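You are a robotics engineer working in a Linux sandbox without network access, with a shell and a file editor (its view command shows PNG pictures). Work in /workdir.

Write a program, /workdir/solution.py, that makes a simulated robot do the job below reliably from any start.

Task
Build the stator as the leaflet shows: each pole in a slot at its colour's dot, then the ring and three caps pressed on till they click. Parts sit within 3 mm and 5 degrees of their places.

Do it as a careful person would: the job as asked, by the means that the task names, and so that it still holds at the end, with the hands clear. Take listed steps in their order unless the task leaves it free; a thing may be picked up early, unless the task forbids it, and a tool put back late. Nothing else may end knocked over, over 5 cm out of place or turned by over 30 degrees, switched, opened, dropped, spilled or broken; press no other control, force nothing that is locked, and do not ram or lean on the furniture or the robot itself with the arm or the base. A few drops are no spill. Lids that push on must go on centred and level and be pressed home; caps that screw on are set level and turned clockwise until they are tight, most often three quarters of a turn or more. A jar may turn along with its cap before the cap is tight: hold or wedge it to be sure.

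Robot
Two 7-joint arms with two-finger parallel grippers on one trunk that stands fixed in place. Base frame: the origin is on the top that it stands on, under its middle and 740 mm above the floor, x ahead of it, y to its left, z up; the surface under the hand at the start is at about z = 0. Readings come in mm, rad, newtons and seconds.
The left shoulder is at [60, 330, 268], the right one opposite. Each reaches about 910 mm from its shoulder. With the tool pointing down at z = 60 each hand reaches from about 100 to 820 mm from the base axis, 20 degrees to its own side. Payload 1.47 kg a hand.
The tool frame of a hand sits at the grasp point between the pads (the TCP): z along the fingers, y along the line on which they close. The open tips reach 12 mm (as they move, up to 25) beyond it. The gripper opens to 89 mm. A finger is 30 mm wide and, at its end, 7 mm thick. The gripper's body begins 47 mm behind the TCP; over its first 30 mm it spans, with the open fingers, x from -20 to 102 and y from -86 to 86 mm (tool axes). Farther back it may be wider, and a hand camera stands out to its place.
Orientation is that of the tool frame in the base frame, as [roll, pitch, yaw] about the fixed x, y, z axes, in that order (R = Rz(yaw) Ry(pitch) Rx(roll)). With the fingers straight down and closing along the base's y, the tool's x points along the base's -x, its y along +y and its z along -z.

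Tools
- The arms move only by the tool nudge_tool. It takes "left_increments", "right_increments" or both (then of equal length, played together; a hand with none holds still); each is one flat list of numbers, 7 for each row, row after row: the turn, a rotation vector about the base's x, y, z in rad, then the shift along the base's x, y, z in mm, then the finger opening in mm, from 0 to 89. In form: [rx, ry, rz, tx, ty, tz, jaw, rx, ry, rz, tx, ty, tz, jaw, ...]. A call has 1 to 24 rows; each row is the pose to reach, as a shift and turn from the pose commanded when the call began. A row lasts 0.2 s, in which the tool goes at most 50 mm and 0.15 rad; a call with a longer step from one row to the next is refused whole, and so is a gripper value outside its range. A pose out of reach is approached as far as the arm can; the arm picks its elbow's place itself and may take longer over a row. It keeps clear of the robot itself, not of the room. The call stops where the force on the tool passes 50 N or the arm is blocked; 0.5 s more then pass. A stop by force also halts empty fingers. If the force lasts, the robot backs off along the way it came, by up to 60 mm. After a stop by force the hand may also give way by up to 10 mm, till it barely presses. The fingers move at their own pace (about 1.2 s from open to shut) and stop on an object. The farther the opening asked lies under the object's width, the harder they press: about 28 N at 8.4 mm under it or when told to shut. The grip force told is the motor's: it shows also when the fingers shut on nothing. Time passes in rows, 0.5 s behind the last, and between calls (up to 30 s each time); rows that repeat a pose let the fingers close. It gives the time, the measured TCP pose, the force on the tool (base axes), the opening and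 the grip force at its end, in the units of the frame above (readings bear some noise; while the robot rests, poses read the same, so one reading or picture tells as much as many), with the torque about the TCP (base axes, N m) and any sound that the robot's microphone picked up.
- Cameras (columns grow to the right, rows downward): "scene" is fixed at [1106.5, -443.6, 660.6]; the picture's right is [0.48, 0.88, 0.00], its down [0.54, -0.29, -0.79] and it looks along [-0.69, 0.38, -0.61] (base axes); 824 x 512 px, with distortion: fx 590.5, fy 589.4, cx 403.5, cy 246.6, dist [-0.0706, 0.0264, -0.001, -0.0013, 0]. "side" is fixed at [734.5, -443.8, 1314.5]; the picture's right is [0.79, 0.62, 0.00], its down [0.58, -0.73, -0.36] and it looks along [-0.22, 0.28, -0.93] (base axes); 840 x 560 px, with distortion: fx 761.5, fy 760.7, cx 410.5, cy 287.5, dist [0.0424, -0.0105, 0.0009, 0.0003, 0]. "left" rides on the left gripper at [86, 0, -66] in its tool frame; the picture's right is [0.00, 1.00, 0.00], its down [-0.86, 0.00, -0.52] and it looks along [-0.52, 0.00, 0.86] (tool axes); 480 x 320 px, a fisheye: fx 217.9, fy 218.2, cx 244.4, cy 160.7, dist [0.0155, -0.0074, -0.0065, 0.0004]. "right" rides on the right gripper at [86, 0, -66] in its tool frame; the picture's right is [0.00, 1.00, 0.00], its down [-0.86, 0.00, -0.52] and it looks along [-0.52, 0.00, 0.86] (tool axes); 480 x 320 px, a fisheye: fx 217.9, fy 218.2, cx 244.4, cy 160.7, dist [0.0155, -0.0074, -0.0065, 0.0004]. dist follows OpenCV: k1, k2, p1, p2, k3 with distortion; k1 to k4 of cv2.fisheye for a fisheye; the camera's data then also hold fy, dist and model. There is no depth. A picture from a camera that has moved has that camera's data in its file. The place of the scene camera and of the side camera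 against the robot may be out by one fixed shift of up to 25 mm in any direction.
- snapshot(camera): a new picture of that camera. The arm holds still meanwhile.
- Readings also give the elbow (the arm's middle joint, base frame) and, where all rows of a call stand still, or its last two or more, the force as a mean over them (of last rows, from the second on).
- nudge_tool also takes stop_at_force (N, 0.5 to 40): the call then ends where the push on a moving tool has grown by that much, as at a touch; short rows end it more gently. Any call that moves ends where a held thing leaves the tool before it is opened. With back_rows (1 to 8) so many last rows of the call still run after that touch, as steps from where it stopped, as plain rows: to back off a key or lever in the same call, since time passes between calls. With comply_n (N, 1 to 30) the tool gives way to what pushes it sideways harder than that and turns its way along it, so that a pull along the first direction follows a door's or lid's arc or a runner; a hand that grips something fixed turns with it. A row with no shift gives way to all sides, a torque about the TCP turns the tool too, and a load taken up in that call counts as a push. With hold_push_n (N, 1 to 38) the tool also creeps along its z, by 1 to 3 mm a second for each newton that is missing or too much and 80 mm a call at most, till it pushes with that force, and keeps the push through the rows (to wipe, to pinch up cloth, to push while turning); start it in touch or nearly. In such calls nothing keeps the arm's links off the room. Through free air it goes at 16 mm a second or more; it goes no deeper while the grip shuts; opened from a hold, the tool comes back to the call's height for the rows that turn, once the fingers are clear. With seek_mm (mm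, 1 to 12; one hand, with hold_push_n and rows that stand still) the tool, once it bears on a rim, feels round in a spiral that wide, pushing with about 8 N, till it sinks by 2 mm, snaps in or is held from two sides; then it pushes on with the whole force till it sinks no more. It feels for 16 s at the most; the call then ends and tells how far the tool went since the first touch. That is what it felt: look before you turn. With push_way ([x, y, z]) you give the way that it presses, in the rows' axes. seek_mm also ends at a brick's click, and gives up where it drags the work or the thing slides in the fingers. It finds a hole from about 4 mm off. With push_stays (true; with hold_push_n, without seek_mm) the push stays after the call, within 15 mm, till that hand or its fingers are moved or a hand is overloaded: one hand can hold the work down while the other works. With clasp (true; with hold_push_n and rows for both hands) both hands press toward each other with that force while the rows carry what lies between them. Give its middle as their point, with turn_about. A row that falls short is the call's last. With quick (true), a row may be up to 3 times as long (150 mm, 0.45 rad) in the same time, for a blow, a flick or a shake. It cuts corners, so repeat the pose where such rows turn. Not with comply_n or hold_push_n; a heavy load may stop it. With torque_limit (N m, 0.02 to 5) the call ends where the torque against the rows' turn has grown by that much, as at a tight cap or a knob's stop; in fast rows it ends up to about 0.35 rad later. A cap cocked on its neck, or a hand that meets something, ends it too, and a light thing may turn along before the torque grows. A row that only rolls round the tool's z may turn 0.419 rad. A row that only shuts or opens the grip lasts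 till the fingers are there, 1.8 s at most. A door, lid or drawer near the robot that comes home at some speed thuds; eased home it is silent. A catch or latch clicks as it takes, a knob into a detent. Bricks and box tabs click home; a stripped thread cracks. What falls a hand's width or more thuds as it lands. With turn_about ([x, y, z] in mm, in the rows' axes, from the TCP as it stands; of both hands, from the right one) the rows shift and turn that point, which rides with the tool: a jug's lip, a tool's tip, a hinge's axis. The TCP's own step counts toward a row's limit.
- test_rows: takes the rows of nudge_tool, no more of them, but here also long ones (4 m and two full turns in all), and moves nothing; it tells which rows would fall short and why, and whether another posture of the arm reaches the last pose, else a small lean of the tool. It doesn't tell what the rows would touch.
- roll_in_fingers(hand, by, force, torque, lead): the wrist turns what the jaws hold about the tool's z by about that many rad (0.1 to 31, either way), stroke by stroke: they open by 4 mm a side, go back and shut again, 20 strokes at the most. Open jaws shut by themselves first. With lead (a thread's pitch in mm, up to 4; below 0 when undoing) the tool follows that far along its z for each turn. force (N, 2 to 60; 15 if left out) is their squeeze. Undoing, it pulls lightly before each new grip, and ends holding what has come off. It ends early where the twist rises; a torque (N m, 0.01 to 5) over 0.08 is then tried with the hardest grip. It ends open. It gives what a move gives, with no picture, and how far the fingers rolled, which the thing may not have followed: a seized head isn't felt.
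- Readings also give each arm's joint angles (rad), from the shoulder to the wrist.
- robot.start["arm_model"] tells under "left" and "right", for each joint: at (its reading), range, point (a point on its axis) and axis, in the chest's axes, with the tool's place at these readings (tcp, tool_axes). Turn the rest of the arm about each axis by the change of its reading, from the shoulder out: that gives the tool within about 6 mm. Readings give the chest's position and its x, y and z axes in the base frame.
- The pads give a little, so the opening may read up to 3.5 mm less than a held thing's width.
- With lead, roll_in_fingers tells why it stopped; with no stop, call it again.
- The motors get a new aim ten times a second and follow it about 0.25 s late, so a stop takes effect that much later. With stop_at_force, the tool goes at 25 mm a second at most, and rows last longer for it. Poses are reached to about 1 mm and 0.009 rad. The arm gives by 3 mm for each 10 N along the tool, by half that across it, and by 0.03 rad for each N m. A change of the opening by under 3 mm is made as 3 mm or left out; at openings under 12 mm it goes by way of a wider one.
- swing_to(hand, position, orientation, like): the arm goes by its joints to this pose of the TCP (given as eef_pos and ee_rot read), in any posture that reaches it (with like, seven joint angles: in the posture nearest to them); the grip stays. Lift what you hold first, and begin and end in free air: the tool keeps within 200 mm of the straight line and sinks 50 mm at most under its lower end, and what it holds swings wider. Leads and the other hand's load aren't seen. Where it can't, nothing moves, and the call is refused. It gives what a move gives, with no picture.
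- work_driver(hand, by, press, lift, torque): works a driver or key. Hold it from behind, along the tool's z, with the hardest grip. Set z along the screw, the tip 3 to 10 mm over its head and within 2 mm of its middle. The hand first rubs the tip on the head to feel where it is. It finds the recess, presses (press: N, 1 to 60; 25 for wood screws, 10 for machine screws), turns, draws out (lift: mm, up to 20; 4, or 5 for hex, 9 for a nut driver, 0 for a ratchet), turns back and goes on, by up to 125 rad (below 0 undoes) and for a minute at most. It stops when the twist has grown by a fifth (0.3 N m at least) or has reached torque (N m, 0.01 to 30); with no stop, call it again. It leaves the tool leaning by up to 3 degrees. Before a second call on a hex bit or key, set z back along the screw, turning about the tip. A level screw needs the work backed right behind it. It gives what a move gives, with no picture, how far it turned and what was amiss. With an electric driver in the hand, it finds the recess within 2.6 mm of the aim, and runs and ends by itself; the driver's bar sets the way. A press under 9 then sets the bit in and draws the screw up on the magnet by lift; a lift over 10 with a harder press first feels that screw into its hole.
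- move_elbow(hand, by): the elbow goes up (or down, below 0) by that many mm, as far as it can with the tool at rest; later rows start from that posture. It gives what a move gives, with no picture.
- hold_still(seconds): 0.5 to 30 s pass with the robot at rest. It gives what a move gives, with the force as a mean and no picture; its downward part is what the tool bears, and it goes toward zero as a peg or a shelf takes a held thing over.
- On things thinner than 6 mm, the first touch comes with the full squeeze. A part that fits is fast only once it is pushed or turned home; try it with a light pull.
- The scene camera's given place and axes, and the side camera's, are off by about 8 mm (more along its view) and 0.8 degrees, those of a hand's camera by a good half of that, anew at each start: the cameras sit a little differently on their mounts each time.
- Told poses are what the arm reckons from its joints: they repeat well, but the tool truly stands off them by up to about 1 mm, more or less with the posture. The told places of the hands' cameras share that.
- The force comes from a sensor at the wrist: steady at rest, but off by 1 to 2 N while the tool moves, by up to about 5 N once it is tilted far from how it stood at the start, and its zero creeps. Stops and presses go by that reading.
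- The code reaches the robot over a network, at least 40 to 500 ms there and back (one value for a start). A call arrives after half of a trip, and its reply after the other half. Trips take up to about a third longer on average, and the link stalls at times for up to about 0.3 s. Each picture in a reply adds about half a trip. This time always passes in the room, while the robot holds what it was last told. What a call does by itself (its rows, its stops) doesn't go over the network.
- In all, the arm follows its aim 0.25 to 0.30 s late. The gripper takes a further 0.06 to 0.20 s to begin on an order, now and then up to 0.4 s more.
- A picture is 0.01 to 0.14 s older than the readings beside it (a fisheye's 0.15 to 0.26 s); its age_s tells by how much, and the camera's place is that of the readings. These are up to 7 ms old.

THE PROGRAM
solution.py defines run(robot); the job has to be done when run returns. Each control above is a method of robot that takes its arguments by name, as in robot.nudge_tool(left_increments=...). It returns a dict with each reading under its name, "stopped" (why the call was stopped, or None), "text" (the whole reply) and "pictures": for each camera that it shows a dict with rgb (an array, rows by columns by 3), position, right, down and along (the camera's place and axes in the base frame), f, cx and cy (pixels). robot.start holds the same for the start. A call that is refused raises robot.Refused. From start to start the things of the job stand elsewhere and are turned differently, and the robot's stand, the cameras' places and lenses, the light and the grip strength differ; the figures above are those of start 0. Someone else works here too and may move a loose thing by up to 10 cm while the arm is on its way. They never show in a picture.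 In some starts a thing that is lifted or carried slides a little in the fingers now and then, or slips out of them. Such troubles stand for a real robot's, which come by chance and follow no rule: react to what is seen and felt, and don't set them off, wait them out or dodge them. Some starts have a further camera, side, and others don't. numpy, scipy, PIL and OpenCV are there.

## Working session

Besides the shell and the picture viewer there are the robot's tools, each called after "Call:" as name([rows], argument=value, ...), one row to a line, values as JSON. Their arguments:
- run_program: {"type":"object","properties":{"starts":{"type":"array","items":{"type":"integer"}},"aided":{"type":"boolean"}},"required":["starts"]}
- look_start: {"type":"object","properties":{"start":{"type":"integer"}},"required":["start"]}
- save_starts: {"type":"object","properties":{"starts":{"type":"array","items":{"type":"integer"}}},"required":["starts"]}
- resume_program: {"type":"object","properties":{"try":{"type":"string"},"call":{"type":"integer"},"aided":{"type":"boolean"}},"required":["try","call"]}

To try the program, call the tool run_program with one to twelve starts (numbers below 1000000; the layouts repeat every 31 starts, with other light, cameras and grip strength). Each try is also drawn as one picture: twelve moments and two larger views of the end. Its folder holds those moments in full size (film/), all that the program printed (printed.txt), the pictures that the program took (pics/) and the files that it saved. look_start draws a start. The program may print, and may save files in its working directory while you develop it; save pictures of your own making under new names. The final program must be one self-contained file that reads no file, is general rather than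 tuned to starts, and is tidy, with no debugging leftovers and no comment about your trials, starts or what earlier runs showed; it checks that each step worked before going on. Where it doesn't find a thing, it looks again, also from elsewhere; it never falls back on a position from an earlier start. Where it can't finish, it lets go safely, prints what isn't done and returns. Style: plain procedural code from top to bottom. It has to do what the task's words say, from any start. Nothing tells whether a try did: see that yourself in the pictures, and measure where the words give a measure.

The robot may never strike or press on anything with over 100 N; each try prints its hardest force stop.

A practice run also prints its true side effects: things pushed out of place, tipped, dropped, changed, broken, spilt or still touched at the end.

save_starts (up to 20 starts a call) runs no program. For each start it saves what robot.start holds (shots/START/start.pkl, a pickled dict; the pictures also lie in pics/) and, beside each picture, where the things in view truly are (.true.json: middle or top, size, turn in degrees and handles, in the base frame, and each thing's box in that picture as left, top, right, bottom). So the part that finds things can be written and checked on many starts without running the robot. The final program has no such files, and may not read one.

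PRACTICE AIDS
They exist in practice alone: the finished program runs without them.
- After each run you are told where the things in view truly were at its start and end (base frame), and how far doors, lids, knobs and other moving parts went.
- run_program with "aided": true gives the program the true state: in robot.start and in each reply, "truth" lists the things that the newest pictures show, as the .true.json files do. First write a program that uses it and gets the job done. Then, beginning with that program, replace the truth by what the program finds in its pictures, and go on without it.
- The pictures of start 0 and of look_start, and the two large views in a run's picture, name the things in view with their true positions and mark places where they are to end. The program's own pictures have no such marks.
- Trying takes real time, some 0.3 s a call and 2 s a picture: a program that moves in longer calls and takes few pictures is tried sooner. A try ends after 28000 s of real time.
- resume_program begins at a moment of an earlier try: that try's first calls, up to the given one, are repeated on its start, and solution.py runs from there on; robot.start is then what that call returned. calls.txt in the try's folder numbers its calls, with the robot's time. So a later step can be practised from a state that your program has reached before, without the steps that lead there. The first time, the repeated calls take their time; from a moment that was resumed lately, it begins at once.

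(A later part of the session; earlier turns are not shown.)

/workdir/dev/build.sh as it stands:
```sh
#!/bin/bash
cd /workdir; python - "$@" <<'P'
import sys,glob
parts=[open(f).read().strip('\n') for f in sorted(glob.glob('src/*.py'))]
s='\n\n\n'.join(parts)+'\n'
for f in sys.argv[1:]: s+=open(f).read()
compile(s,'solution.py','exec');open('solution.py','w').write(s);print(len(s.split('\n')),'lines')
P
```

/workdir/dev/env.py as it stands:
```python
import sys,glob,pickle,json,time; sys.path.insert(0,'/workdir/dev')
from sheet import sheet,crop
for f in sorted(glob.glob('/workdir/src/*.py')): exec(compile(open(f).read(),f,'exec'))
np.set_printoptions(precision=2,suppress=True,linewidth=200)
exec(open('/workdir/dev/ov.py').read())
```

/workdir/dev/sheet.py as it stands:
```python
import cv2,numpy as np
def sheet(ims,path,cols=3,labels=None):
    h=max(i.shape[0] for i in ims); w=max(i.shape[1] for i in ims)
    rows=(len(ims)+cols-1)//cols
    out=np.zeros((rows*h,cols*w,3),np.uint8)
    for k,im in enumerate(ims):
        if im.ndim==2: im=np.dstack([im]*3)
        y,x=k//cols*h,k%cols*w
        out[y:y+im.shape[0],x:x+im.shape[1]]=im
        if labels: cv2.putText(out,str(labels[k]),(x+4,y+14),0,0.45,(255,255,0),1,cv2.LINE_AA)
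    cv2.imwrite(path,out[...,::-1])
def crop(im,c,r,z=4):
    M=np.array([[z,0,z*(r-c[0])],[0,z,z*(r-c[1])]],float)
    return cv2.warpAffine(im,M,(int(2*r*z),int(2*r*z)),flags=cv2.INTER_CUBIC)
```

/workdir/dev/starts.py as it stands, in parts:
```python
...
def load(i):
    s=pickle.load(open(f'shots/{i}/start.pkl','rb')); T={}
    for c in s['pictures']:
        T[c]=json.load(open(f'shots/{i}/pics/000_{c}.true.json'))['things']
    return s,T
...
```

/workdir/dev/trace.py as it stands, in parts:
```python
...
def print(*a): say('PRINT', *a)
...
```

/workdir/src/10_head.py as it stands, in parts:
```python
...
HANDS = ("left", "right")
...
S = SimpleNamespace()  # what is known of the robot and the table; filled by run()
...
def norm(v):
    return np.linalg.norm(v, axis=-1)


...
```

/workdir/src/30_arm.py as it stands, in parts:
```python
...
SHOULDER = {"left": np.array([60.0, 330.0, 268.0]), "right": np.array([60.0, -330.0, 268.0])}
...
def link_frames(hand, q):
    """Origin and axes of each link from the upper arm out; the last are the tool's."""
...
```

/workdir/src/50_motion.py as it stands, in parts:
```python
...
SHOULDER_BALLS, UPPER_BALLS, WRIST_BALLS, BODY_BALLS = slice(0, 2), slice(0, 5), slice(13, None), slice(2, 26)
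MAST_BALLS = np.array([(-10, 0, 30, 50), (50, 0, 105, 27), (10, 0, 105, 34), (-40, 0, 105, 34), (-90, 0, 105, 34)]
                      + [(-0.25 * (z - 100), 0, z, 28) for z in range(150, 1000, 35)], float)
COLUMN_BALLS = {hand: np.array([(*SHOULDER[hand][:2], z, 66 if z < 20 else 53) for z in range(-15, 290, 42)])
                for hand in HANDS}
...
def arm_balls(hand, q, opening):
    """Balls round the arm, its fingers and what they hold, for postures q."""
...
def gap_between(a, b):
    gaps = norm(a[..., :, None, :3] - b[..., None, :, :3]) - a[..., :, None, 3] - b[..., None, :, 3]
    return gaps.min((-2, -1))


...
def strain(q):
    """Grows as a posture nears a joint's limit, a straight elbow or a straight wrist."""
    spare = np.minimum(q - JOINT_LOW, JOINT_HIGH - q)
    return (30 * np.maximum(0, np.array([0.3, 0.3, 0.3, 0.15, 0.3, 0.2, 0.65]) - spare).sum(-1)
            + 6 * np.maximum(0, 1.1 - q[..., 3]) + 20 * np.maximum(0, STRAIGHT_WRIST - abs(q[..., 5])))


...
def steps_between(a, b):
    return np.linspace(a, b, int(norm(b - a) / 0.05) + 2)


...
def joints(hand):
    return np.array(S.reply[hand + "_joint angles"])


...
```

View /workdir/view/a.png

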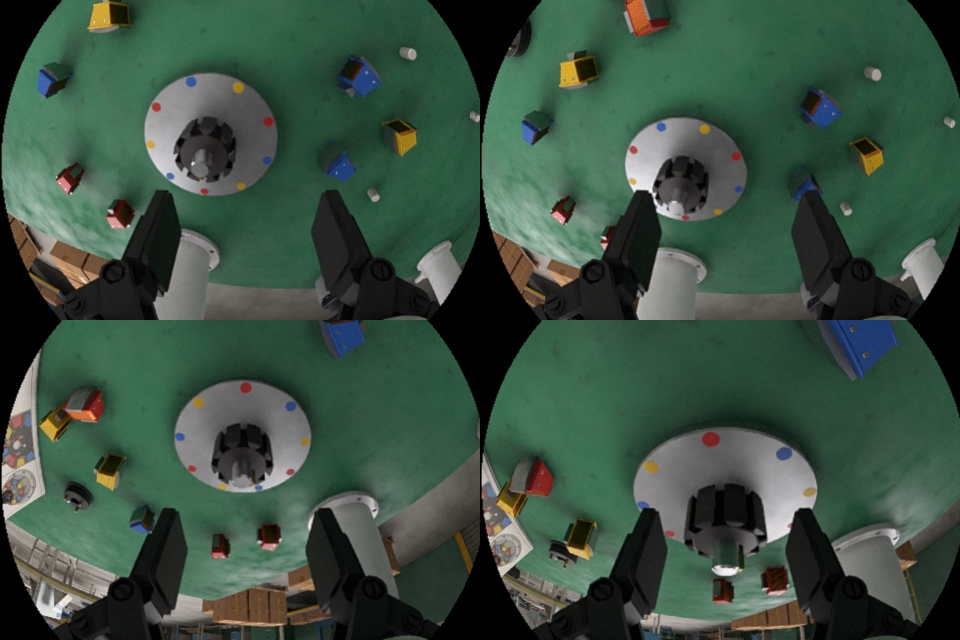

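```bash
cd /workdir; sed -n 3,60p runs/013_start15/trace.txt | cut -c1-200; echo; awk '$1>=410 && $1<=520' runs/013_start2/trace.txt | cut -c1-200
```

```text
  70 survey -> key 0 3 [105.  10.   0.   0.   0.   0.   0.   0.   4.] colours [0 1 2 0 1 2 0 1 2] 13.0 leaflet [530. 225.   0.] loose [('re', 16), ('re', 9), ('re', 17), ('ye', 15), ('ye', 15), ('ye',
  75 match_part -> red [463.1 235.5  19. ] y-4.8 up1.0 mis0.10 mk1.0 li0.86 red [463, 234, 19]y-4t0
  75 pick_up left cost 2.9 index 0 tilt 0>0 [ 0.  -1.1 37.5]
  79 match_part -> red [463.8 234.9  19. ] y-3.6 up1.0 mis0.15 mk1.0 li1.13 red [463, 234, 19]y-4t0
  81 match_part -> red NONE at [463.8 234.9  19. ] red [384, 293, 19]y-4t0
  81 PRINT red: the part is no longer where it was; trying again.
  86 match_part -> red [384.5 294.1  19. ] y-4.2 up1.0 mis0.09 mk1.0 li1.10 red [384, 293, 19]y-4t0
  86 pick_up left cost 3.6 index 0 tilt 0>0 [ 0.  -1.1 37.5]
  90 match_part -> red [384.6 294.2  19. ] y-3.7 up1.0 mis0.16 mk1.0 li1.15 red [384, 293, 19]y-4t0
  92 match_part -> red [384.6 293.9  19. ] y-3.6 up1.0 mis0.20 mk1.0 li1.15 red [384, 293, 19]y-4t0
  96 pick_up -> held [-0.2 -1.1 37. ] w23.8 clock 179.9
  97    . swing {} [331.4 319.8 161.3] [0.1, 0.1, 0.2] 0.0 181.7  the held thing left the  []
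  97 PRINT red: stopped (left hand): the held thing left the tool; the commanded pose is now the measured one; trying again.
 102 match_part -> red [338.  311.7  19. ] y1.0 up1.0 mis0.52 mk1.0 li1.09 red [340, 317, 31]y2t0
 102 pick_up left cost 9.7 index None tilt 0>0 [ 0.   0.  13.6]
 106 match_part -> red [333.7 317.9  19. ] y1.1 up1.0 mis0.22 mk1.0 li0.92 red [340, 317, 31]y2t0
 108 match_part -> red [334.2 314.7  19. ] y-5.8 up1.0 mis0.25 mk-0.3 li0.71 red [340, 317, 31]y2t0
 112 pick_up -> held [-0.2  0.  14. ] w29.2 clock 235.8
 112 set_down left [300.  40.   0.] cost 3.4
 122 match_part -> red [302.4  36.5  19. ] y-73.8 up1.0 mis0.09 mk1.0 li0.93 red [302, 35, 19]y-74t0
 122 pick_up left cost 2.7 index 0 tilt 0>0 [ 0.  -1.1 37.5]
 126 match_part -> red [302.3  36.1  19. ] y-73.9 up1.0 mis0.10 mk1.0 li1.10 red [302, 35, 19]y-74t0
 128 match_part -> red [302.1  36.   19. ] y-73.8 up1.0 mis0.13 mk1.0 li1.08 red [302, 35, 19]y-74t0
 133 pick_up -> held [-0.5 -1.1 37.3] w23.8 clock 284.2
 136 locate_carrier -> True [283.85, 318.24] 2.90 stat[284, 317, 32]y93t0
 138 locate_carrier -> True [283.82, 318.12] 2.91 stat[284, 317, 32]y93t0
 141    first [ 0.7 -0.4 22. ]
 142    . nudge {'hold_push_n': 8, 'seek_mm': 2} [327.2 320.5  68.3] [-0.3, -0.1, 0.6] 23.8 300.5  it sank and bears again, or is held from two sides; the commanded pose is now the measured one ['the 
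 142    after [ 0.4 -0.4  0. ]
 148    top 74.3
 149 install -> ==== red 0 clock 313.9
 154 match_part -> red [138.1 410.1  19. ] y-4.8 up1.0 mis0.43 mk1.0 li0.88 red [138, 410, 19]y-5t0
 154 pick_up left cost 8.1 index None tilt 34>34 [-2.  -0.  12.1]
 158 match_part -> red [139.  410.4  19. ] y-4.6 up1.0 mis0.07 mk1.0 li1.19 red [138, 410, 19]y-5t0
 160 match_part -> red [139.1 410.5  19. ] y-5.1 up1.0 mis0.12 mk1.0 li1.21 red [138, 410, 19]y-5t0
 164 pick_up -> held [-2.  -0.  12.1] w36.3 clock 369.4
 164 set_down left [220. -40.   0.] cost 5.0
 177 match_part -> red [220.7 -41.8  19. ] y-49.1 up1.0 mis0.10 mk1.0 li1.11 red [220, -41, 19]y-49t0
 177 pick_up right cost 3.9 index 6 tilt 0>0 [ 0.  -1.1 37.5]
 181 match_part -> red [220.5 -41.2  19. ] y-49.3 up1.0 mis0.11 mk0.9 li1.10 red [220, -41, 19]y-49t0
 183 match_part -> red [220.1 -42.   19. ] y-49.1 up1.0 mis0.19 mk1.0 li1.09 red [220, -41, 19]y-49t0
 187 pick_up -> held [ 0.2 -1.1 37.9] w24.2 clock 423.6
 191 locate_carrier -> True [284.96, 317.41] 2.76 stat[284, 317, 32]y93t0
 193 locate_carrier -> True [284.83, 317.67] 2.74 stat[284, 317, 32]y93t0
 195    first [ 0.1 -0.3 21.8]
 196    . nudge {'hold_push_n': 8, 'seek_mm': 2} [264.5 279.8  69. ] [-0.5, -0.3, 0.7] 24.2 440.5  it sank and bears again, or is held from two sides; the commanded pose is now the measured one ['the 
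 196    after [-0.1 -0.5  0.1]
 202    top 74.0
 203 install -> ==== red 6 clock 454.0
 209 match_part -> red [237.  560.4  19. ] y-107.5 up1.0 mis0.09 mk1.0 li1.04 red [237, 560, 19]y-108t0
 209 pick_up left cost 10.6 index 3 tilt 0>0 [ 0.  -1.1 37.5]
 213 match_part -> red [237.  560.8  19. ] y-107.9 up1.0 mis0.12 mk1.0 li1.10 red [237, 560, 19]y-108t0
 215 match_part -> red [236.5 560.7  19. ] y-108.2 up1.0 mis0.14 mk1.0 li1.08 red [237, 560, 19]y-108t0
 219 pick_up -> held [ 0.  -1.1 37.6] w23.8 clock 486.0
 221 REFUSED swing_to it found no way there; nothing moved [0.52, -0.5, -0.64, 2.62, 2.01, -0.48, 0.49] {'left': [-0.28, -0.55, -0.37, 2.7, 0.57, 0.48, -0.57], 'right': [0.92, -0.34, -0.11, 2.06, -0.0
 221 PRINT red: the left arm cannot swing there (it found no way there; nothing moved); trying again.
 222 set_down left [300. 600.   0.] cost 9.5
 231 match_part -> red [315.7 598.9  19. ] y-94.9 up1.0 mis0.07 mk0.9 li0.94 red [315, 598, 19]y-95t0

 412 pick_up -> held [-0.1 -1.1 37.5] w23.7 clock 806.7
 417 locate_carrier -> True [263.09, 301.83] -7.52 stat[265, 301, 32]y-117t0
 418    . nudge {} [305.8 296.1 103.4] [-0.4, 0.2, -0.7] 0.0 815.4  the held thing left the  []
 418 PRINT blue: stopped in row 5 (left hand): the held thing left the tool; the commanded pose is now the measured one; trying again.
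 424 match_part -> blue [358.2 287.8  18.4] y95.7 up0.0 mis0.27 mk0.0 li0.97 blue[358, 288, 21]y-179t105
 427 match_part -> blue [354.1 288.6  18.4] y89.7 up0.0 mis0.57 mk1.0 li0.94 blue[358, 288, 21]y-179t105
 427 pick_up left cost 8.7 index None tilt -15>55 [ 0.   0.  12.1]
 431 match_part -> blue [354.6 288.5  18.4] y89.6 up0.0 mis0.35 mk1.0 li0.91 blue[358, 288, 21]y-179t105
 433 match_part -> blue [355.8 288.6  18.4] y88.8 up0.0 mis0.36 mk0.7 li1.08 blue[358, 288, 21]y-179t105
 437 pick_up -> held [ 0.2  0.  11.9] w34.8 clock 868.3
 437 set_down left [340.  60.   0.] cost 7.2
 449 match_part -> blue [358.2  71.9  18.4] y126.7 up-0.0 mis0.27 mk0.0 li1.00 blue[358, 72, 18]y-143t90
 454 match_part -> blue [357.6  73.6  18.4] y127.0 up0.0 mis0.27 mk1.0 li0.95 blue[358, 72, 18]y-143t90
 454 pick_up left cost 7.7 index None tilt -15>55 [ 0.   0.  12.1]
 458 match_part -> blue [357.8  73.5  18.4] y126.7 up0.0 mis0.27 mk1.0 li1.01 blue[358, 72, 18]y-143t90
 460 match_part -> blue [358.4  73.9  18.4] y126.8 up0.0 mis0.24 mk1.0 li1.10 blue[358, 72, 18]y-143t90
 464 pick_up -> held [-0.2  0.  12.2] w34.8 clock 943.4
 464 set_down left [440. 600.   0.] cost 7.7
 475 match_part -> blue [429.1 606.8  19. ] y-29.7 up1.0 mis0.08 mk0.9 li0.90 blue[430, 607, 19]y-30t0
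 475 pick_up left cost 3.8 index 0 tilt 0>0 [ 0.   1.1 37.5]
 480 match_part -> blue [429.4 606.7  19. ] y-30.2 up1.0 mis0.08 mk1.0 li1.06 blue[430, 607, 19]y-30t0
 482 match_part -> blue [429.1 606.7  19. ] y-30.0 up1.0 mis0.11 mk1.0 li1.12 blue[430, 607, 19]y-30t0
 486 pick_up -> held [ 0.   1.1 37.5] w23.7 clock 986.0
 490 locate_carrier -> True [263.37, 301.81] -7.64 stat[265, 301, 32]y-117t0
 492 locate_carrier -> True [263.13, 301.82] -7.55 stat[265, 301, 32]y-117t0
 495    first [ 0.3 -0.3 22.5]
 496    . nudge {'hold_push_n': 8, 'seek_mm': 2} [306.4 295.8  74.8] [-0.5, -8.5, 4.4] 23.7 1018.2  ['the left tool went since the first touch: [0.2, -0.4, -0.1]']
 497    after [ 0.5 -0.2  6.5]
 503    top 74.3
 504 install -> ==== blue 0 clock 1031.8
 508 match_part -> blue [270.1 103.6  19. ] y103.3 up1.0 mis0.05 mk0.7 li1.03 blue[271, 102, 19]y103t0
 508 pick_up right cost 4.5 index 6 tilt 0>0 [ 0.   1.1 37.5]
 514 match_part -> blue [270.9 102.2  19. ] y103.8 up1.0 mis0.14 mk0.4 li1.05 blue[271, 102, 19]y103t0
 516 match_part -> blue [270.5 101.8  19. ] y103.4 up1.0 mis0.15 mk0.8 li1.07 blue[271, 102, 19]y103t0
```

```bash
cd /workdir; cat > dev/t21.py <<'E'
exec(open('dev/env.py').read())
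import re
rows=[]
for f in sorted(glob.glob('runs/01[1-3]*/calls.pkl')):
    C=pickle.load(open(f,'rb'));prev=None
    for n,name,k,aim,r in C:
        if name=='swing_to' and prev is not None:
            h=k['hand'];a=np.array(prev[h+'_joint angles']);b=np.array(r[h+'_joint angles']);like=np.array(k['like'])
            rows.append((f[5:16],n,h,a,like,b,r['clock']-prev['clock'],r['stopped']))
        prev=r
print(len(rows))
for f,n,h,a,like,b,t,st in rows:
    if a[5]*like[5]<0 or (norm(like-b)>0.25 and not st): print(f,n,h[0],a,like,'dev',round(norm(like-b),2),round(t,1))
E
python dev/t21.py | cut -c1-170 | head -50; grep -h REFUSED runs/01[1-3]*/trace.txt | wc -l
```

```text
1151
012_start2/ 144 l [-0.1  -0.74 -0.41  2.92  1.14  0.13 -1.45] [ 0.08 -0.58 -0.49  2.89  1.83 -0.38 -1.52] dev 0.02 1.7
012_start2/ 183 l [ 0.46 -0.33 -0.6   2.52  1.3  -0.02 -0.16] [ 0.03 -0.3  -0.52  2.51  0.59  0.43 -0.69] dev 0.01 1.8
012_start2/ 206 l [-0.53 -0.38 -0.16  2.58 -0.8   0.41 -0.75] [-0.63 -0.45  0.09  2.61 -1.45 -0.05 -0.32] dev 0.07 1.7
012_start2/ 209 l [-0.66 -0.45  0.12  2.61 -1.47 -0.06 -0.3 ] [-0.18 -0.41  0.17  2.58 -0.94  0.33 -0.2 ] dev 0.01 9.4
012_start2/ 427 l [ 0.27 -0.05  0.02  2.31  0.    0.88  0.23] [ 0.55 -0.04 -0.27  2.29 -0.01  0.89  0.17] dev 0.41 1.3
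012_start2/ 566 l [-0.06 -0.53 -0.29  2.71  0.6   0.46 -1.4 ] [ 0.25 -0.52 -0.41  2.68  1.33 -0.01 -1.68] dev 0.07 1.8
012_start2/ 570 l [ 0.28 -0.53 -0.44  2.68  1.29 -0.02 -1.65] [ 0.8  -0.48 -0.64  2.65  1.47  0.06 -1.63] dev 0.05 1.6
012_start2/ 684 l [ 0.51 -0.23  0.45  2.41  0.78  0.44 -0.51] [ 0.67 -0.32  0.04  2.48  1.43 -0.03 -1.09] dev 0.05 1.7
012_start2/ 687 l [ 0.71 -0.32  0.01  2.48  1.44 -0.04 -1.1 ] [ 0.42 -0.1   0.35  2.39  1.33  0.27 -1.24] dev 0.02 3.3
012_start2/ 757 l [ 0.78 -0.42  0.06  2.62  0.8   0.44 -1.92] [ 0.82 -0.45 -0.19  2.62  1.45 -0.03 -2.03] dev 0.01 1.8
012_start2/ 760 l [ 0.82 -0.46 -0.19  2.62  1.46 -0.03 -2.03] [ 0.53 -0.41  0.16  2.6   0.87  0.15 -1.01] dev 0.02 4.0
012_start2/ 831 l [-0.7   0.56  1.53  2.38  1.02  0.07 -0.54] [-1.21  0.41  1.77  2.19  1.7  -0.22 -1.17] dev 0.12 1.7
012_start20 96 l [ 0.21 -0.82 -0.13  3.    1.07  0.16 -0.69] [ 0.26 -0.72 -0.31  2.88  1.63 -0.22 -1.24] dev 0.08 1.5
012_start20 118 l [ 0.96 -0.39 -0.48  2.57  1.78 -0.26 -1.92] [ 1.24 -0.23 -0.4   2.47  1.5   0.1  -1.82] dev 0.04 1.4
012_start20 217 r [ 1.14  0.06 -0.12  2.18  0.01  0.9   1.46] [ 1.31  0.06 -0.29  2.18  0.02  0.9   0.18] dev 0.33 2.3
012_start20 266 l [-1.36 -0.58  0.13  2.87 -1.44  0.41  0.2 ] [-1.61 -0.55  0.36  2.78 -1.87 -0.07  0.63] dev 0.04 1.3
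012_start20 316 l [-0.36 -0.4   0.44  2.59 -1.34 -0.01  0.04] [-0.16 -0.39  0.29  2.6  -0.65  0.44  0.54] dev 0.05 1.6
012_start20 439 l [ 0.13 -0.37 -0.07  2.58  0.72  0.43  0.25] [ 0.47 -0.42 -0.27  2.6   1.4  -0.04 -0.6 ] dev 0.03 1.7
012_start20 443 l [ 0.45 -0.42 -0.26  2.61  1.38 -0.03 -0.58] [ 0.57 -0.35 -0.01  2.58  0.71  0.22  0.18] dev 0.01 2.5
013_start0/ 145 r [-0.06  0.12  0.07  1.95 -0.06  1.36  1.41] [-0.9  -0.01  0.14  1.96 -0.12  1.74  1.04] dev 0.65 2.7
013_start0/ 413 l [ 0.96  0.37 -0.18  1.77  0.1   0.77 -0.35] [ 1.44 -0.06 -0.42  2.38  0.44  0.67 -1.33] dev 0.26 2.2
013_start0/ 423 l [ 1.23  0.04 -0.11  2.21  0.01  0.9  -0.91] [ 1.4   0.04 -0.29  2.2   0.01  0.9  -1.28] dev 0.27 1.5
013_start15 298 l [-1.2  -0.04  0.35  2.33  0.24  0.81  0.72] [-1.76  0.01  1.    2.24 -0.01  0.89 -0.18] dev 0.92 2.3
013_start15 302 l [-1.11  0.01  0.35  2.24  0.    0.9  -0.18] [-0.91  0.03  0.15  2.22 -0.01  0.9  -1.08] dev 0.25 2.2
013_start15 375 l [-1.41 -0.11  0.45  2.36  0.06  0.88  1.9 ] [-1.73  0.    0.79  2.29  0.57  0.53  1.97] dev 0.52 2.3
013_start2/ 128 l [-0.86 -0.61  0.59  2.85 -0.9   0.42 -0.83] [-1.43 -0.53  0.7   2.68 -2.13 -0.5   0.18] dev 0.03 2.4
013_start2/ 152 l [-1.66 -0.28  1.62  2.45 -1.19 -0.44 -1.18] [-2.14  0.06  2.78  2.39 -0.89  0.46 -0.77] dev 0.23 2.4
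013_start2/ 281 l [ 0.09 -0.02  0.48  2.27  0.02  0.89  0.19] [ 0.42 -0.04  0.16  2.3   0.01  0.89 -0.73] dev 0.41 2.0
013_start2/ 343 l [ 0.8  -0.04 -0.68  2.29 -0.03  0.89 -1.71] [ 1.07 -0.05 -0.95  2.28 -0.05  0.89 -1.48] dev 0.4 1.2
013_start2/ 399 l [ 2.58  0.45 -2.49  2.05  0.27  1.46 -0.25] [ 2.63  0.05 -2.35  2.29  0.05  0.89  1.62] dev 0.27 3.0
013_start2/ 556 l [-0.33 -0.76 -0.57  2.92 -0.04  0.61 -1.46] [-0.08 -0.47 -0.71  3.01  0.74 -0.46 -1.54] dev 0.12 2.2
013_start2/ 578 l [ 0.64 -0.46 -0.52  2.59  2.04 -0.52 -2.1 ] [-0.11 -0.3  -0.08  2.52  0.71  0.42 -2.  ] dev 0.02 2.5
013_start20 83 l [ 0.27 -0.78 -0.19  2.98  0.79  0.93 -0.64] [ 0.26 -0.68 -0.45  2.9   1.83 -0.78 -1.68] dev 0.04 2.7
013_start20 97 l [ 0.84 -0.46 -0.25  2.73  1.35 -0.48 -2.17] [ 1.4  -0.78 -0.72  2.82  0.59  0.45 -2.21] dev 0.02 1.9
013_start20 157 l [-1.1  -0.88  0.02  2.99 -0.54  0.67 -2.08] [-1.59 -0.56  0.39  3.01 -1.27 -0.45 -2.01] dev 0.08 2.8
013_start20 186 l [-0.73 -0.48  0.7   2.57 -2.   -0.53  1.86] [-0.17 -0.41  0.27  2.61 -0.64  0.43  1.32] dev 0.02 2.3
013_start7/ 434 r [ 0.08 -0.07  0.07  2.38  0.45  0.83 -1.58] [ 0.45 -0.03 -0.19  2.28 -0.01  0.89 -1.25] dev 0.48 2.2
013_start7/ 438 r [ 0.11 -0.03  0.15  2.29  0.01  0.89 -1.26] [ 0.46 -0.03 -0.2   2.28 -0.01  0.89 -1.2 ] dev 0.49 1.4
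32
```

```bash
cd /workdir; cat > dev/t22.py <<'E'
exec(open('dev/env.py').read())
import re
S.held=dict.fromkeys(HANDS)
def info(h,a,b):
    out=[]
    qs=steps_between(a,b);p,R=link_frames(h,qs)[-1]
    B=arm_balls(h,qs,24)
    w=B[...,WRIST_BALLS,:]
    g1=gap_between(w,B[...,UPPER_BALLS,:]);g2=gap_between(w,COLUMN_BALLS[h]);g3=gap_between(B,MAST_BALLS)
    return f'p {p[0].round()} > {p[-1].round()} zmin {p[:,2].min():.0f} tilt {np.degrees(np.arccos(-R[:,2,2].max())):.0f} up {g1.min():.0f}/{g1[-1]:.0f} col {g2.min():.0f}/{g2[-1]:.0f} mast {g3.min():.0f} r {norm((p[-1]-SHOULDER[h])[:2]):.0f} st {strain(b):.1f}'
seen=set()
for f in sorted(glob.glob('runs/01[1-3]*/trace.txt')):
    for l in open(f):
        if 'REFUSED' in l:
            m=re.search(r'nothing moved (\[.*?\]) (\{.*\})',l)
            if not m: print(l[:100]);continue
            b=np.array(eval(m[1]));J=eval(m[2]);h=min(HANDS,key=lambda h:norm(np.array(J[h])-b))
            print('NO ',f[5:16],h[0],b,info(h,np.array(J[h]),b))
for f in sorted(glob.glob('runs/013*/calls.pkl')):
    C=pickle.load(open(f,'rb'));prev=None
    for n,name,k,aim,r in C:
        if name=='swing_to' and prev is not None:
            h=k['hand'];a=np.array(prev[h+'_joint angles']);b=np.array(k['like'])
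            if b[5]<0: print('ok ',f[5:16],h[0],b,info(h,a,b))
        prev=r
E
python dev/t22.py | cut -c1-190
```

```text
NO  011_start12 l [ 0.32  0.39  1.13  1.65 -0.09  1.5   0.56] p [241. -82. 389.] > [ 158. -144.  273.] zmin 273 tilt 37 up 265/265 col 365/365 mast 189 r 484 st 0.0
NO  012_start2/ l [-0.75 -0.52  0.35  2.65 -2.1  -0.52  0.1 ] p [495. 490. 295.] > [426. 330. 222.] zmin 222 tilt 56 up 111/111 col 119/122 mast 162 r 366 st 0.0
NO  012_start2/ l [ 0.59 -0.52 -0.55  2.65  2.04 -0.49 -1.95] p [495. 457. 274.] > [414. 446. 201.] zmin 201 tilt 55 up 88/99 col 109/121 mast 200 r 373 st 0.0
NO  012_start2/ l [ 0.79 -0.41 -0.32  2.55  2.1  -0.5  -1.67] p [491.  72. 307.] > [454. 296. 236.] zmin 236 tilt 56 up 132/132 col 147/147 mast 206 r 395 st 0.0
NO  012_start2/ l [ 0.87 -0.49 -0.44  2.62  2.1  -0.5  -2.13] p [473. 123. 285.] > [434. 308. 215.] zmin 215 tilt 55 up 110/112 col 122/129 mast 211 r 375 st 0.0
NO  012_start20 l [ 0.8  -0.51 -0.29  2.7   1.52 -0.19 -1.87] p [389. 436. 197.] > [479. 218. 262.] zmin 197 tilt 53 up 92/92 col 102/102 mast 204 r 434 st 4.2
NO  012_start20 l [ 0.52 -0.38 -0.22  2.57  1.63 -0.02 -2.12] p [389. 436. 197.] > [523. 264. 267.] zmin 197 tilt 54 up 100/122 col 117/135 mast 202 r 468 st 7.6
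NO  012_start20 l [ 0.8  -0.47 -0.47  2.62  2.08 -0.5  -1.44] p [530. 315. 282.] > [436. 346. 208.] zmin 208 tilt 55 up 109/110 col 126/129 mast 201 r 376 st 0.0
NO  012_start20 l [ 0.76 -0.34  0.23  2.06  0.08  1.42 -0.08] p [389. 142. 340.] > [252.   2. 337.] zmin 337 tilt 0 up 227/227 col 290/290 mast 195 r 380 st 0.0
NO  013_start15 l [ 0.52 -0.5  -0.64  2.62  2.01 -0.48  0.49] p [417. 537. 243.] > [405. 501. 199.] zmin 199 tilt 56 up 88/100 col 115/128 mast 200 r 385 st 0.0
NO  013_start15 l [ 0.49 -0.41 -0.58  2.56  2.06 -0.49  0.53] p [472. 563. 241.] > [416. 500. 206.] zmin 206 tilt 54 up 113/116 col 141/144 mast 200 r 395 st 0.0
NO  013_start15 l [ 0.51 -0.39 -0.64  2.54  2.05 -0.49  1.11] p [462. 613. 237.] > [415. 516. 203.] zmin 203 tilt 53 up 115/116 col 148/148 mast 200 r 401 st 0.0
NO  013_start15 l [-1.56  0.15  1.09  2.22  1.76 -0.46  1.17] p [410. 710. 201.] > [428. 709. 218.] zmin 201 tilt 49 up 152/152 col 209/221 mast 248 r 528 st 0.0
NO  013_start15 l [-1.84  0.38  1.82  2.32  1.69 -0.51 -1.19] p [544. 570. 168.] > [531. 513. 225.] zmin 168 tilt 48 up 129/129 col 197/197 mast 235 r 505 st 0.0
NO  013_start15 l [-1.89 -0.03  1.94  2.37  2.   -0.61  1.39] p [277. 696. 160.] > [465. 497. 198.] zmin 160 tilt 48 up 119/127 col 188/190 mast 232 r 438 st 0.0
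NO  013_start15 l [-1.9   0.27  1.36  2.07  1.63 -0.44  1.31] p [514. 699. 222.] > [440. 778. 285.] zmin 222 tilt 57 up 175/175 col 251/252 mast 231 r 587 st 0.0
NO  013_start15 l [-2.7   0.33  1.78  2.08  2.1  -0.52  2.17] p [392. 729. 191.] > [227. 826. 273.] zmin 191 tilt 53 up 160/180 col 224/255 mast 201 r 523 st 0.0
NO  013_start15 l [-2.23 -0.04  1.54  2.57  1.68 -0.64  1.25] p [333. 639. 158.] > [209. 726. 183.] zmin 158 tilt 47 up 77/77 col 139/139 mast 214 r 423 st 0.0
NO  013_start15 l [-2.34  0.24  1.86  2.44  1.76 -0.56 -1.84] p [370. 651. 327.] > [351. 678. 183.] zmin 179 tilt 43 up 105/107 col 170/170 mast 196 r 454 st 0.0
NO  013_start15 l [-2.06  0.31  1.42  2.3   1.71 -0.72 -1.96] p [182. 684. 160.] > [288. 758. 191.] zmin 160 tilt 46 up 129/131 col 192/203 mast 223 r 485 st 0.0
NO  013_start15 l [-1.94  0.34  1.39  2.31  1.47 -0.49 -1.84] p [412. 671. 196.] > [399. 738. 188.] zmin 188 tilt 45 up 129/130 col 189/200 mast 229 r 531 st 0.0
NO  013_start15 l [-2.14  0.39  1.53  2.07  1.93 -0.47 -1.66] p [404. 708. 188.] > [389. 772. 245.] zmin 188 tilt 50 up 155/177 col 202/255 mast 219 r 551 st 0.0
NO  013_start15 l [ 0.55 -0.43 -0.72  2.56  2.   -0.49 -1.87] p [411. 635. 231.] > [409. 527. 198.] zmin 198 tilt 53 up 102/107 col 140/142 mast 200 r 401 st 0.0
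NO  013_start2/ l [-0.32 -0.52  0.19  2.85 -1.48  0.56  0.41] p [423. 402. 228.] > [422. 461. 196.] zmin 196 tilt 56 up 66/66 col 64/64 mast 123 r 385 st 0.0
NO  013_start2/ l [-0.1   0.18  0.98  2.12 -0.92  0.69  1.73] p [423. 408. 230.] > [470. -50. 205.] zmin 205 tilt 54 up 88/180 col 103/251 mast 124 r 560 st 0.0
NO  013_start2/ r [ 0.26 -0.28  0.3   2.53 -0.78  0.53  1.57] p [ 440. -330.  341.] > [ 471. -133.  217.] zmin 217 tilt 37 up 132/132 col 161/161 mast 200 r 456 st 0.0
NO  013_start2/ r [-0.26  0.45  1.56  1.84 -0.07  0.66 -0.96] p [ 440. -330.  341.] > [281. 244. 375.] zmin 247 tilt 42 up 228/249 col 292/334 mast 200 r 615 st 0.0
NO  013_start2/ l [-0.45  0.11  0.97  2.17 -0.96  0.5   1.45] p [423. 408. 230.] > [575.  82. 225.] zmin 225 tilt 54 up 88/170 col 103/239 mast 124 r 571 st 0.0
NO  013_start2/ l [-0.79  0.46  1.89  2.3  -0.07  0.69 -1.42] p [481. 396. 173.] > [ 256. -112.  233.] zmin 150 tilt 42 up 63/176 col 105/243 mast 207 r 483 st 0.0
NO  013_start2/ l [-0.9  -0.52  0.49  2.65 -2.05 -0.52  0.06] p [393. 643. 238.] > [430. 339. 209.] zmin 209 tilt 55 up 101/103 col 120/121 mast 159 r 370 st 0.0
NO  013_start2/ l [ 2.18  0.06 -1.43  2.19 -1.82 -0.6   0.52] p [492. 285. 158.] > [ 276. -140.  276.] zmin 158 tilt 56 up 151/153 col 222/227 mast 208 r 517 st 0.0
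NO  013_start20 l [ 0.79 -0.48 -0.46  2.62  2.08 -0.5  -1.44] p [510. 276. 242.] > [436. 346. 212.] zmin 212 tilt 55 up 109/111 col 125/129 mast 200 r 377 st 0.0
ok  013_start2/ l [-1.43 -0.53  0.7   2.68 -2.13 -0.5   0.18] p [393. 510. 193.] > [376. 470. 162.] zmin 162 tilt 52 up 51/90 col 78/117 mast 127 r 345 st 0.0
ok  013_start2/ l [-1.72 -0.49  0.76  2.59 -2.74 -0.96  0.67] p [375. 469. 162.] > [215. 456. 160.] zmin 150 tilt 33 up 38/38 col 85/85 mast 188 r 200 st 0.0
ok  013_start2/ l [-1.42 -0.6   0.66  2.65 -2.34 -0.72  0.68] p [215. 458. 160.] > [333. 442. 172.] zmin 158 tilt 24 up 36/84 col 86/125 mast 175 r 295 st 0.0
ok  013_start2/ l [-1.06 -0.69  0.51  2.71 -1.98 -0.46  0.74] p [333. 442. 173.] > [422. 406. 227.] zmin 173 tilt 46 up 85/87 col 102/102 mast 124 r 370 st 0.0
ok  013_start2/ l [-1.5  -0.42  0.99  2.69 -1.42 -0.53 -0.05] p [422. 406. 227.] > [481. 396. 173.] zmin 173 tilt 46 up 62/62 col 102/108 mast 124 r 427 st 0.0
ok  013_start2/ l [-1.65 -0.29  1.61  2.45 -1.21 -0.44 -1.15] p [482. 396. 173.] > [566. 204. 190.] zmin 173 tilt 46 up 63/105 col 106/171 mast 210 r 521 st 0.0
ok  013_start2/ l [-0.08 -0.47 -0.71  3.01  0.74 -0.46 -1.54] p [314. 524. 167.] > [283. 652. 164.] zmin 164 tilt 46 up 5/5 col 44/44 mast 196 r 392 st 0.0
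ok  013_start2/ l [ 0.25 -0.7  -0.69  2.91  1.29 -0.5  -1.55] p [285. 652. 164.] > [343. 594. 200.] zmin 164 tilt 49 up 8/23 col 45/51 mast 200 r 387 st 0.0
ok  013_start2/ l [ 0.58 -0.92 -0.67  2.82  1.83 -0.55 -1.57] p [344. 593. 200.] > [383. 473. 215.] zmin 200 tilt 49 up 22/56 col 48/74 mast 200 r 353 st 0.0
ok  013_start2/ l [ 0.91 -1.15 -0.65  2.72  2.38 -0.6  -1.59] p [383. 473. 214.] > [368. 308. 252.] zmin 214 tilt 52 up 57/67 col 75/103 mast 203 r 309 st 0.0
ok  013_start2/ l [ 0.91 -0.52 -0.69  2.63  2.75 -0.97 -2.23] p [368. 308. 252.] > [248. 340. 160.] zmin 160 tilt 52 up 26/26 col 67/67 mast 214 r 188 st 0.0
ok  013_start2/ l [ 0.62 -0.46 -0.51  2.59  2.05 -0.51 -2.11] p [248. 337. 160.] > [432. 431. 215.] zmin 159 tilt 40 up 24/113 col 68/135 mast 204 r 386 st 0.0
ok  013_start20 l [ 0.26 -0.68 -0.45  2.9   1.83 -0.78 -1.68] p [300. 175. 180.] > [276. 559. 192.] zmin 180 tilt 53 up 37/51 col 43/53 mast 200 r 315 st 0.0
ok  013_start20 l [ 0.32 -0.61 -0.57  2.77  2.28 -0.88 -2.  ] p [276. 560. 191.] > [227. 514. 159.] zmin 159 tilt 41 up 42/42 col 53/92 mast 200 r 249 st 0.0
ok  013_start20 l [ 0.37 -0.54 -0.69  2.64  2.74 -0.97 -2.33] p [227. 514. 159.] > [212. 435. 160.] zmin 155 tilt 22 up 19/19 col 62/62 mast 200 r 185 st 0.0
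ok  013_start20 l [ 0.68 -0.52 -0.52  2.69  2.02 -0.75 -2.22] p [211. 435. 160.] > [372. 456. 201.] zmin 159 tilt 36 up 14/93 col 61/111 mast 201 r 337 st 0.0
ok  013_start20 l [ 0.93 -0.47 -0.33  2.73  1.34 -0.52 -2.18] p [372. 456. 201.] > [487. 246. 282.] zmin 201 tilt 57 up 83/83 col 97/97 mast 205 r 435 st 0.0
ok  013_start20 l [-1.59 -0.56  0.39  3.01 -1.27 -0.45 -2.01] p [159. 624. 195.] > [307. 592. 174.] zmin 174 tilt 47 up 15/15 col 27/27 mast 97 r 360 st 0.0
ok  013_start20 l [-1.79 -0.52  0.56  2.8  -2.01 -0.71 -1.81] p [307. 593. 175.] > [297. 522. 156.] zmin 156 tilt 45 up 17/68 col 26/82 mast 191 r 305 st 0.0
ok  013_start20 l [-1.98 -0.48  0.73  2.59 -2.75 -0.96 -1.6 ] p [297. 522. 156.] > [169. 496. 160.] zmin 149 tilt 31 up 35/35 col 84/85 mast 210 r 198 st 0.0
ok  013_start20 l [-1.79 -0.49  0.76  2.51 -2.69 -0.71 -0.52] p [169. 495. 160.] > [250. 548. 172.] zmin 160 tilt 18 up 32/70 col 85/108 mast 208 r 289 st 0.0
ok  013_start20 l [-0.88 -0.45  0.82  2.55 -2.75 -0.95  2.2 ] p [250. 548. 173.] > [269. 290. 160.] zmin 160 tilt 19 up 44/44 col 92/92 mast 158 r 213 st 0.0
ok  013_start20 l [-0.71 -0.48  0.68  2.58 -2.   -0.51  1.85] p [267. 287. 159.] > [435. 202. 208.] zmin 158 tilt 40 up 37/106 col 91/138 mast 142 r 396 st 0.0
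```

```bash
cd /workdir; cat > dev/t22.py <<'E'
exec(open('dev/env.py').read())
import re
from scipy.spatial.transform import Slerp
S.held=dict.fromkeys(HANDS)
def info(h,a,b):
    qs=steps_between(a,b);p,R=link_frames(h,qs)[-1]
    t=np.degrees(np.arccos(-R[:,2,2]));u=np.linspace(0,1,len(qs))
    sl=Slerp([0,1],Rotation.from_matrix(R[[0,-1]]))(u).as_matrix()
    dz=np.degrees(np.arccos(np.clip((sl[:,:,2]*R[:,:,2]).sum(1),-1,1))).max()
    d=p[-1]-p[0];k=np.clip((p-p[0])@d/(d@d),0,1);dev=norm(p-p[0]-k[:,None]*d).max()
    return f'dq {b-a} tilt {t[0]:.0f} {t.max():.0f} {t[-1]:.0f} over {t.max()-max(t[0],t[-1]):.0f} dz {dz:.0f} dev {dev:.0f} rise {p[:,2].max()-max(p[0,2],p[-1,2]):.0f}'
for f in sorted(glob.glob('runs/01[1-3]*/trace.txt')):
    for l in open(f):
        if 'REFUSED' in l:
            m=re.search(r'nothing moved (\[.*?\]) (\{.*\})',l)
            b=np.array(eval(m[1]));J=eval(m[2]);h='left'
            print('NO ',f[5:16],info(h,np.array(J[h]),b))
for f in sorted(glob.glob('runs/01[1-3]*/calls.pkl')):
    C=pickle.load(open(f,'rb'));prev=None
    for n,name,k,aim,r in C:
        if name=='swing_to' and prev is not None:
            h=k['hand'];a=np.array(prev[h+'_joint angles']);b=np.array(k['like'])
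            s=info(h,a,b)
            if b[5]*a[5]<0 and '013' in f or int(s.split('over ')[1].split()[0])>6: print('ok ',f[5:16],s,prev[h+'_width'],round(r['clock']-prev['clock'],1))
        prev=r
E
python dev/t22.py | cut -c1-190
```

```text
NO  011_start12 dq [ 0.09 -0.27 -0.11  0.53 -0.03 -0.59  0.71] tilt 37 37 18 over 0 dz 2 dev 13 rise 0
NO  012_start2/ dq [-0.13 -0.07  0.26  0.03 -0.69 -0.48  0.47] tilt 56 56 41 over 0 dz 5 dev 29 rise 0
NO  012_start2/ dq [ 0.31  0.01 -0.11 -0.03  0.76 -0.47 -0.3 ] tilt 55 55 39 over 0 dz 4 dev 12 rise 0
NO  012_start2/ dq [ 0.09 -0.1  -0.33  0.07  0.67 -0.46 -0.58] tilt 56 56 43 over 0 dz 5 dev 34 rise 0
NO  012_start2/ dq [ 0.05 -0.04 -0.25  0.    0.64 -0.47 -0.1 ] tilt 55 55 40 over 0 dz 3 dev 29 rise 0
NO  012_start20 dq [ 0.18  0.03  0.22  0.03 -0.59  0.41  0.19] tilt 36 53 53 over 0 dz 3 dev 33 rise 0
NO  012_start20 dq [-0.1   0.16  0.29 -0.1  -0.48  0.58 -0.06] tilt 36 54 54 over 0 dz 3 dev 31 rise 0
NO  012_start20 dq [ 0.35 -0.05 -0.21  0.02  0.69 -0.47 -0.86] tilt 55 55 39 over 0 dz 5 dev 14 rise 0
NO  012_start20 dq [ 0.35  0.    0.14  0.    0.05  0.   -0.06] tilt 0 0 0 over 0 dz 0 dev 13 rise 0
NO  013_start15 dq [ 0.8   0.05 -0.27 -0.08  1.44 -0.96  1.06] tilt 40 56 39 over 16 dz 12 dev 58 rise 33
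NO  013_start15 dq [ 0.81 -0.11 -0.33  0.04  1.4  -0.91  0.94] tilt 38 54 39 over 15 dz 12 dev 46 rise 37
NO  013_start15 dq [ 0.79 -0.16 -0.25  0.09  1.4  -0.92 -0.21] tilt 37 53 38 over 15 dz 14 dev 52 rise 37
NO  013_start15 dq [-0.62  0.2   1.01 -0.13  1.22 -0.89 -0.33] tilt 29 49 45 over 4 dz 9 dev 47 rise 16
NO  013_start15 dq [-0.58  0.24  1.07  0.07  1.12 -0.95 -0.07] tilt 30 48 45 over 4 dz 8 dev 53 rise 0
NO  013_start15 dq [-0.38  0.04  1.47  0.05  1.96 -1.49 -0.07] tilt 0 48 42 over 6 dz 22 dev 137 rise 34
NO  013_start15 dq [-0.52  0.12  0.7  -0.04  1.11 -0.9   0.06] tilt 34 57 54 over 3 dz 8 dev 58 rise 7
NO  013_start15 dq [-1.34  0.33  1.36 -0.21  1.52 -1.05  0.21] tilt 28 53 46 over 7 dz 10 dev 82 rise 0
NO  013_start15 dq [-1.04  0.06  1.2   0.21  1.64 -1.52 -0.83] tilt 0 47 47 over 0 dz 26 dev 109 rise 7
NO  013_start15 dq [-1.19  0.71  1.64  0.07  1.26 -1.37  0.12] tilt 31 43 39 over 4 dz 6 dev 85 rise 0
NO  013_start15 dq [-0.76  0.54  1.36 -0.19  1.69 -1.6  -0.2 ] tilt 0 46 40 over 5 dz 19 dev 71 rise 2
NO  013_start15 dq [-0.34  0.5   0.62 -0.1   0.67 -1.01 -0.43] tilt 30 45 44 over 1 dz 6 dev 37 rise 0
NO  013_start15 dq [-0.64  0.44  0.9  -0.3   1.23 -0.9  -0.22] tilt 30 50 46 over 5 dz 9 dev 48 rise 0
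NO  013_start15 dq [ 0.71 -0.08 -0.08  0.03  1.5  -0.93 -0.52] tilt 37 53 38 over 15 dz 15 dev 67 rise 35
NO  013_start2/ dq [ 0.74  0.17 -0.33  0.14  0.5   1.03 -0.33] tilt 46 56 55 over 1 dz 7 dev 35 rise 8
NO  013_start2/ dq [ 0.96  0.87  0.47 -0.59  1.06  1.15  0.99] tilt 46 54 33 over 8 dz 18 dev 130 rise 31
NO  013_start2/ dq [ 1.32  0.41 -0.21 -0.18  1.2   0.99  0.83] tilt 46 57 37 over 11 dz 17 dev 96 rise 53
NO  013_start2/ dq [ 0.8   1.14  1.05 -0.87  1.91  1.12 -1.7 ] tilt 46 54 42 over 8 dz 25 dev 222 rise 0
NO  013_start2/ dq [ 0.61  0.8   0.46 -0.54  1.02  0.96  0.71] tilt 46 54 38 over 8 dz 14 dev 86 rise 30
NO  013_start2/ dq [ 0.62  0.84  0.98 -0.4   1.34  1.17 -1.33] tilt 42 42 28 over 0 dz 15 dev 152 rise 0
NO  013_start2/ dq [ 0.02 -0.17  0.26  0.08 -1.39 -0.95  0.92] tilt 37 55 40 over 15 dz 17 dev 100 rise 42
NO  013_start2/ dq [ 1.44  0.09 -0.8  -0.09 -1.79 -1.49  2.02] tilt 0 56 51 over 5 dz 39 dev 195 rise 18
NO  013_start20 dq [ 0.67 -0.11 -0.41  0.03  1.35 -0.92 -1.67] tilt 38 55 40 over 15 dz 18 dev 59 rise 42/workdir/dev/t22.py:10: RuntimeWarning: invalid value encountered in divide
  d=p[-1]-p[0];k=np.clip((p-p[0])@d/(d@d),0,1);dev=norm(p-p[0]-k[:,None]*d).max()
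/workdir/dev/t22.py:7: RuntimeWarning: invalid value encountered in arccos
  t=np.degrees(np.arccos(-R[:,2,2]));u=np.linspace(0,1,len(qs))
Traceback (most recent call last):
  File "/workdir/dev/t22.py", line 24, in <module>
    if b[5]*a[5]<0 and '013' in f or int(s.split('over ')[1].split()[0])>6: print('ok ',f[5:16],s,prev[h+'_width'],round(r['clock']-prev['clock'],1))
                                     ~~~^^^^^^^^^^^^^^^^^^^^^^^^^^^^^^^^
ValueError: invalid literal for int() with base 10: 'nan'
```

```bash
cd /workdir; cat > dev/exp10.py <<'E'

def run(robot):
    np.set_printoptions(precision=2,suppress=True,linewidth=200)
    h='left';S.reply=robot.start
    def sw(q,tag,like=True):
        p,R=link_frames(h,q)[-1]
        try:
            r=robot.swing_to(hand=h,position=p.tolist(),orientation=Rotation.from_matrix(R).as_euler('xyz').tolist(),**({'like':q.tolist()} if like else {}))
            t=r['clock']-S.reply['clock'];S.reply=r
            if tag: print(tag,'ok',q,joints(h),round(t,1),r['stopped'])
            return True
        except robot.Refused as e:
            print(tag,'NO',q,str(e)[:80]);return False
    a=joints(h);b=np.array([0.52,-0.5,-0.64,2.62,2.01,-0.48,0.49])
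    for f in (1,.5,.6,.7,.8,.9,1.1,1.25,1.4):
        if sw(a+(b-a)*f,f'f{f}'): sw(a,'')
    for q7 in (-2,-1,1.5):
        if sw(np.r_[b[:6],q7],'q7'): sw(a,'')
    for f in (.2,.4,.6,.8,1): sw(a+(b-a)*f,f'chain{f}')
E
dev/build.sh dev/exp10.py
```

```text
1419 lines
```

Call:
resume_program(try="013_start15", call=220)

```text
start 15: the program ran to its end; ended at 507 s after 18 calls; force stops 0; side effects: st pole6 is still touched; picture: runs/017_start15/film.png
truly, at the start (base frame, mm): stator carrier middle [284.0, 317.0, 32.0], turned 93.0 degrees; red stator pole middle [138.0, 410.0, 19.0], turned -5.0 degrees; yellow stator pole middle [241.0, 122.0, 19.0], turned -27.0 degrees; blue stator pole middle [225.0, 500.0, 19.0], turned -11.0 degrees; red stator pole middle [463.0, 234.0, 19.0], turned -4.0 degrees; yellow stator pole middle [447.0, 443.0, 19.0], turned 17.0 degrees; blue stator pole middle [224.0, 180.0, 19.0], turned 90.0 degrees; red stator pole middle [237.0, 560.0, 19.0], turned -108.0 degrees; yellow stator pole middle [374.0, 432.0, 19.0], turned 15.0 degrees; blue stator pole middle [343.0, 200.0, 19.0], turned -21.0 degrees; connection ring middle [382.0, 538.0, 14.0], turned 26.0 degrees; masking cap middle [322.0, 110.0, 9.0], turned -67.0 degrees; masking cap middle [357.0, -84.0, 9.0], turned -119.0 degrees; masking cap middle [424.0, 37.0, 9.0], turned 130.0 degrees; stator leaflet middle [621.0, 221.0, 133.0], turned -90.0 degrees; blue stator bench bin middle [705.0, -120.0, 50.0], turned -88.0 degrees
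truly, at the end (base frame, mm): stator carrier middle [284.0, 317.0, 32.0], turned 93.0 degrees; red stator pole middle [265.0, 280.0, 31.0], turned -117.0 degrees; yellow stator pole middle [241.0, 122.0, 19.0], turned -27.0 degrees; blue stator pole middle [225.0, 500.0, 19.0], turned -11.0 degrees; red stator pole middle [326.0, 320.0, 31.0], turned 3.0 degrees; yellow stator pole middle [447.0, 443.0, 19.0], turned 17.0 degrees; blue stator pole middle [224.0, 180.0, 19.0], turned 90.0 degrees; red stator pole middle [426.0, 509.0, 169.0], turned 81.0 degrees; yellow stator pole middle [374.0, 432.0, 19.0], turned 15.0 degrees; blue stator pole middle [343.0, 200.0, 19.0], turned -21.0 degrees; connection ring middle [382.0, 538.0, 14.0], turned 26.0 degrees; masking cap middle [322.0, 110.0, 9.0], turned -67.0 degrees; masking cap middle [357.0, -84.0, 9.0], turned -119.0 degrees; masking cap middle [424.0, 37.0, 9.0], turned 130.0 degrees; stator leaflet middle [621.0, 221.0, 133.0], turned -90.0 degrees
f1 NO [ 0.52 -0.5  -0.64  2.62  2.01 -0.48  0.49] it found no way there; nothing moved
f0.5 ok [ 0.12 -0.52 -0.5   2.66  1.29  0.   -0.04] [ 0.12 -0.52 -0.5   2.66  1.3  -0.   -0.04] 3.0 None
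f0.6 NO [ 0.2  -0.52 -0.53  2.65  1.43 -0.1   0.06] it found no way there; nothing moved
f0.7 NO [ 0.28 -0.51 -0.56  2.65  1.58 -0.19  0.17] it found no way there; nothing moved
f0.8 NO [ 0.36 -0.51 -0.59  2.64  1.72 -0.29  0.28] it found no way there; nothing moved
f0.9 NO [ 0.44 -0.5  -0.61  2.63  1.87 -0.38  0.38] it found no way there; nothing moved
f1.1 NO [ 0.6  -0.5  -0.67  2.61  2.15 -0.58  0.6 ] it found no way there; nothing moved
f1.25 NO [ 0.72 -0.49 -0.71  2.6   2.37 -0.72  0.76] it found no way there; nothing moved
f1.4 NO [ 0.84 -0.48 -0.75  2.59  2.59 -0.86  0.92] it found no way there; nothing moved
q7 NO [ 0.52 -0.5  -0.64  2.62  2.01 -0.48 -2.  ] it found no way there; nothing moved
q7 NO [ 0.52 -0.5  -0.64  2.62  2.01 -0.48 -1.  ] it found no way there; nothing moved
q7 NO [ 0.52 -0.5  -0.64  2.62  2.01 -0.48  1.5 ] it found no way there; nothing moved
chain0.2 ok [-0.12 -0.54 -0.42  2.69  0.86  0.29 -0.36] [-0.12 -0.53 -0.42  2.69  0.87  0.29 -0.37] 6.9 None
chain0.4 ok [ 0.04 -0.53 -0.48  2.67  1.14  0.1  -0.15] [ 0.04 -0.52 -0.48  2.67  1.14  0.11 -0.14] 1.6 None
chain0.6 ok [ 0.2  -0.52 -0.53  2.65  1.43 -0.1   0.06] [ 0.21 -0.52 -0.53  2.64  1.49 -0.1   0.01] 1.5 None
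chain0.8 ok [ 0.36 -0.51 -0.59  2.64  1.72 -0.29  0.28] [ 0.32 -0.5  -0.55  2.65  1.7  -0.27  0.32] 1.7 None
chain1 ok [ 0.52 -0.5  -0.64  2.62  2.01 -0.48  0.49] [ 0.5  -0.49 -0.62  2.62  2.03 -0.47  0.48] 1.5 None
```

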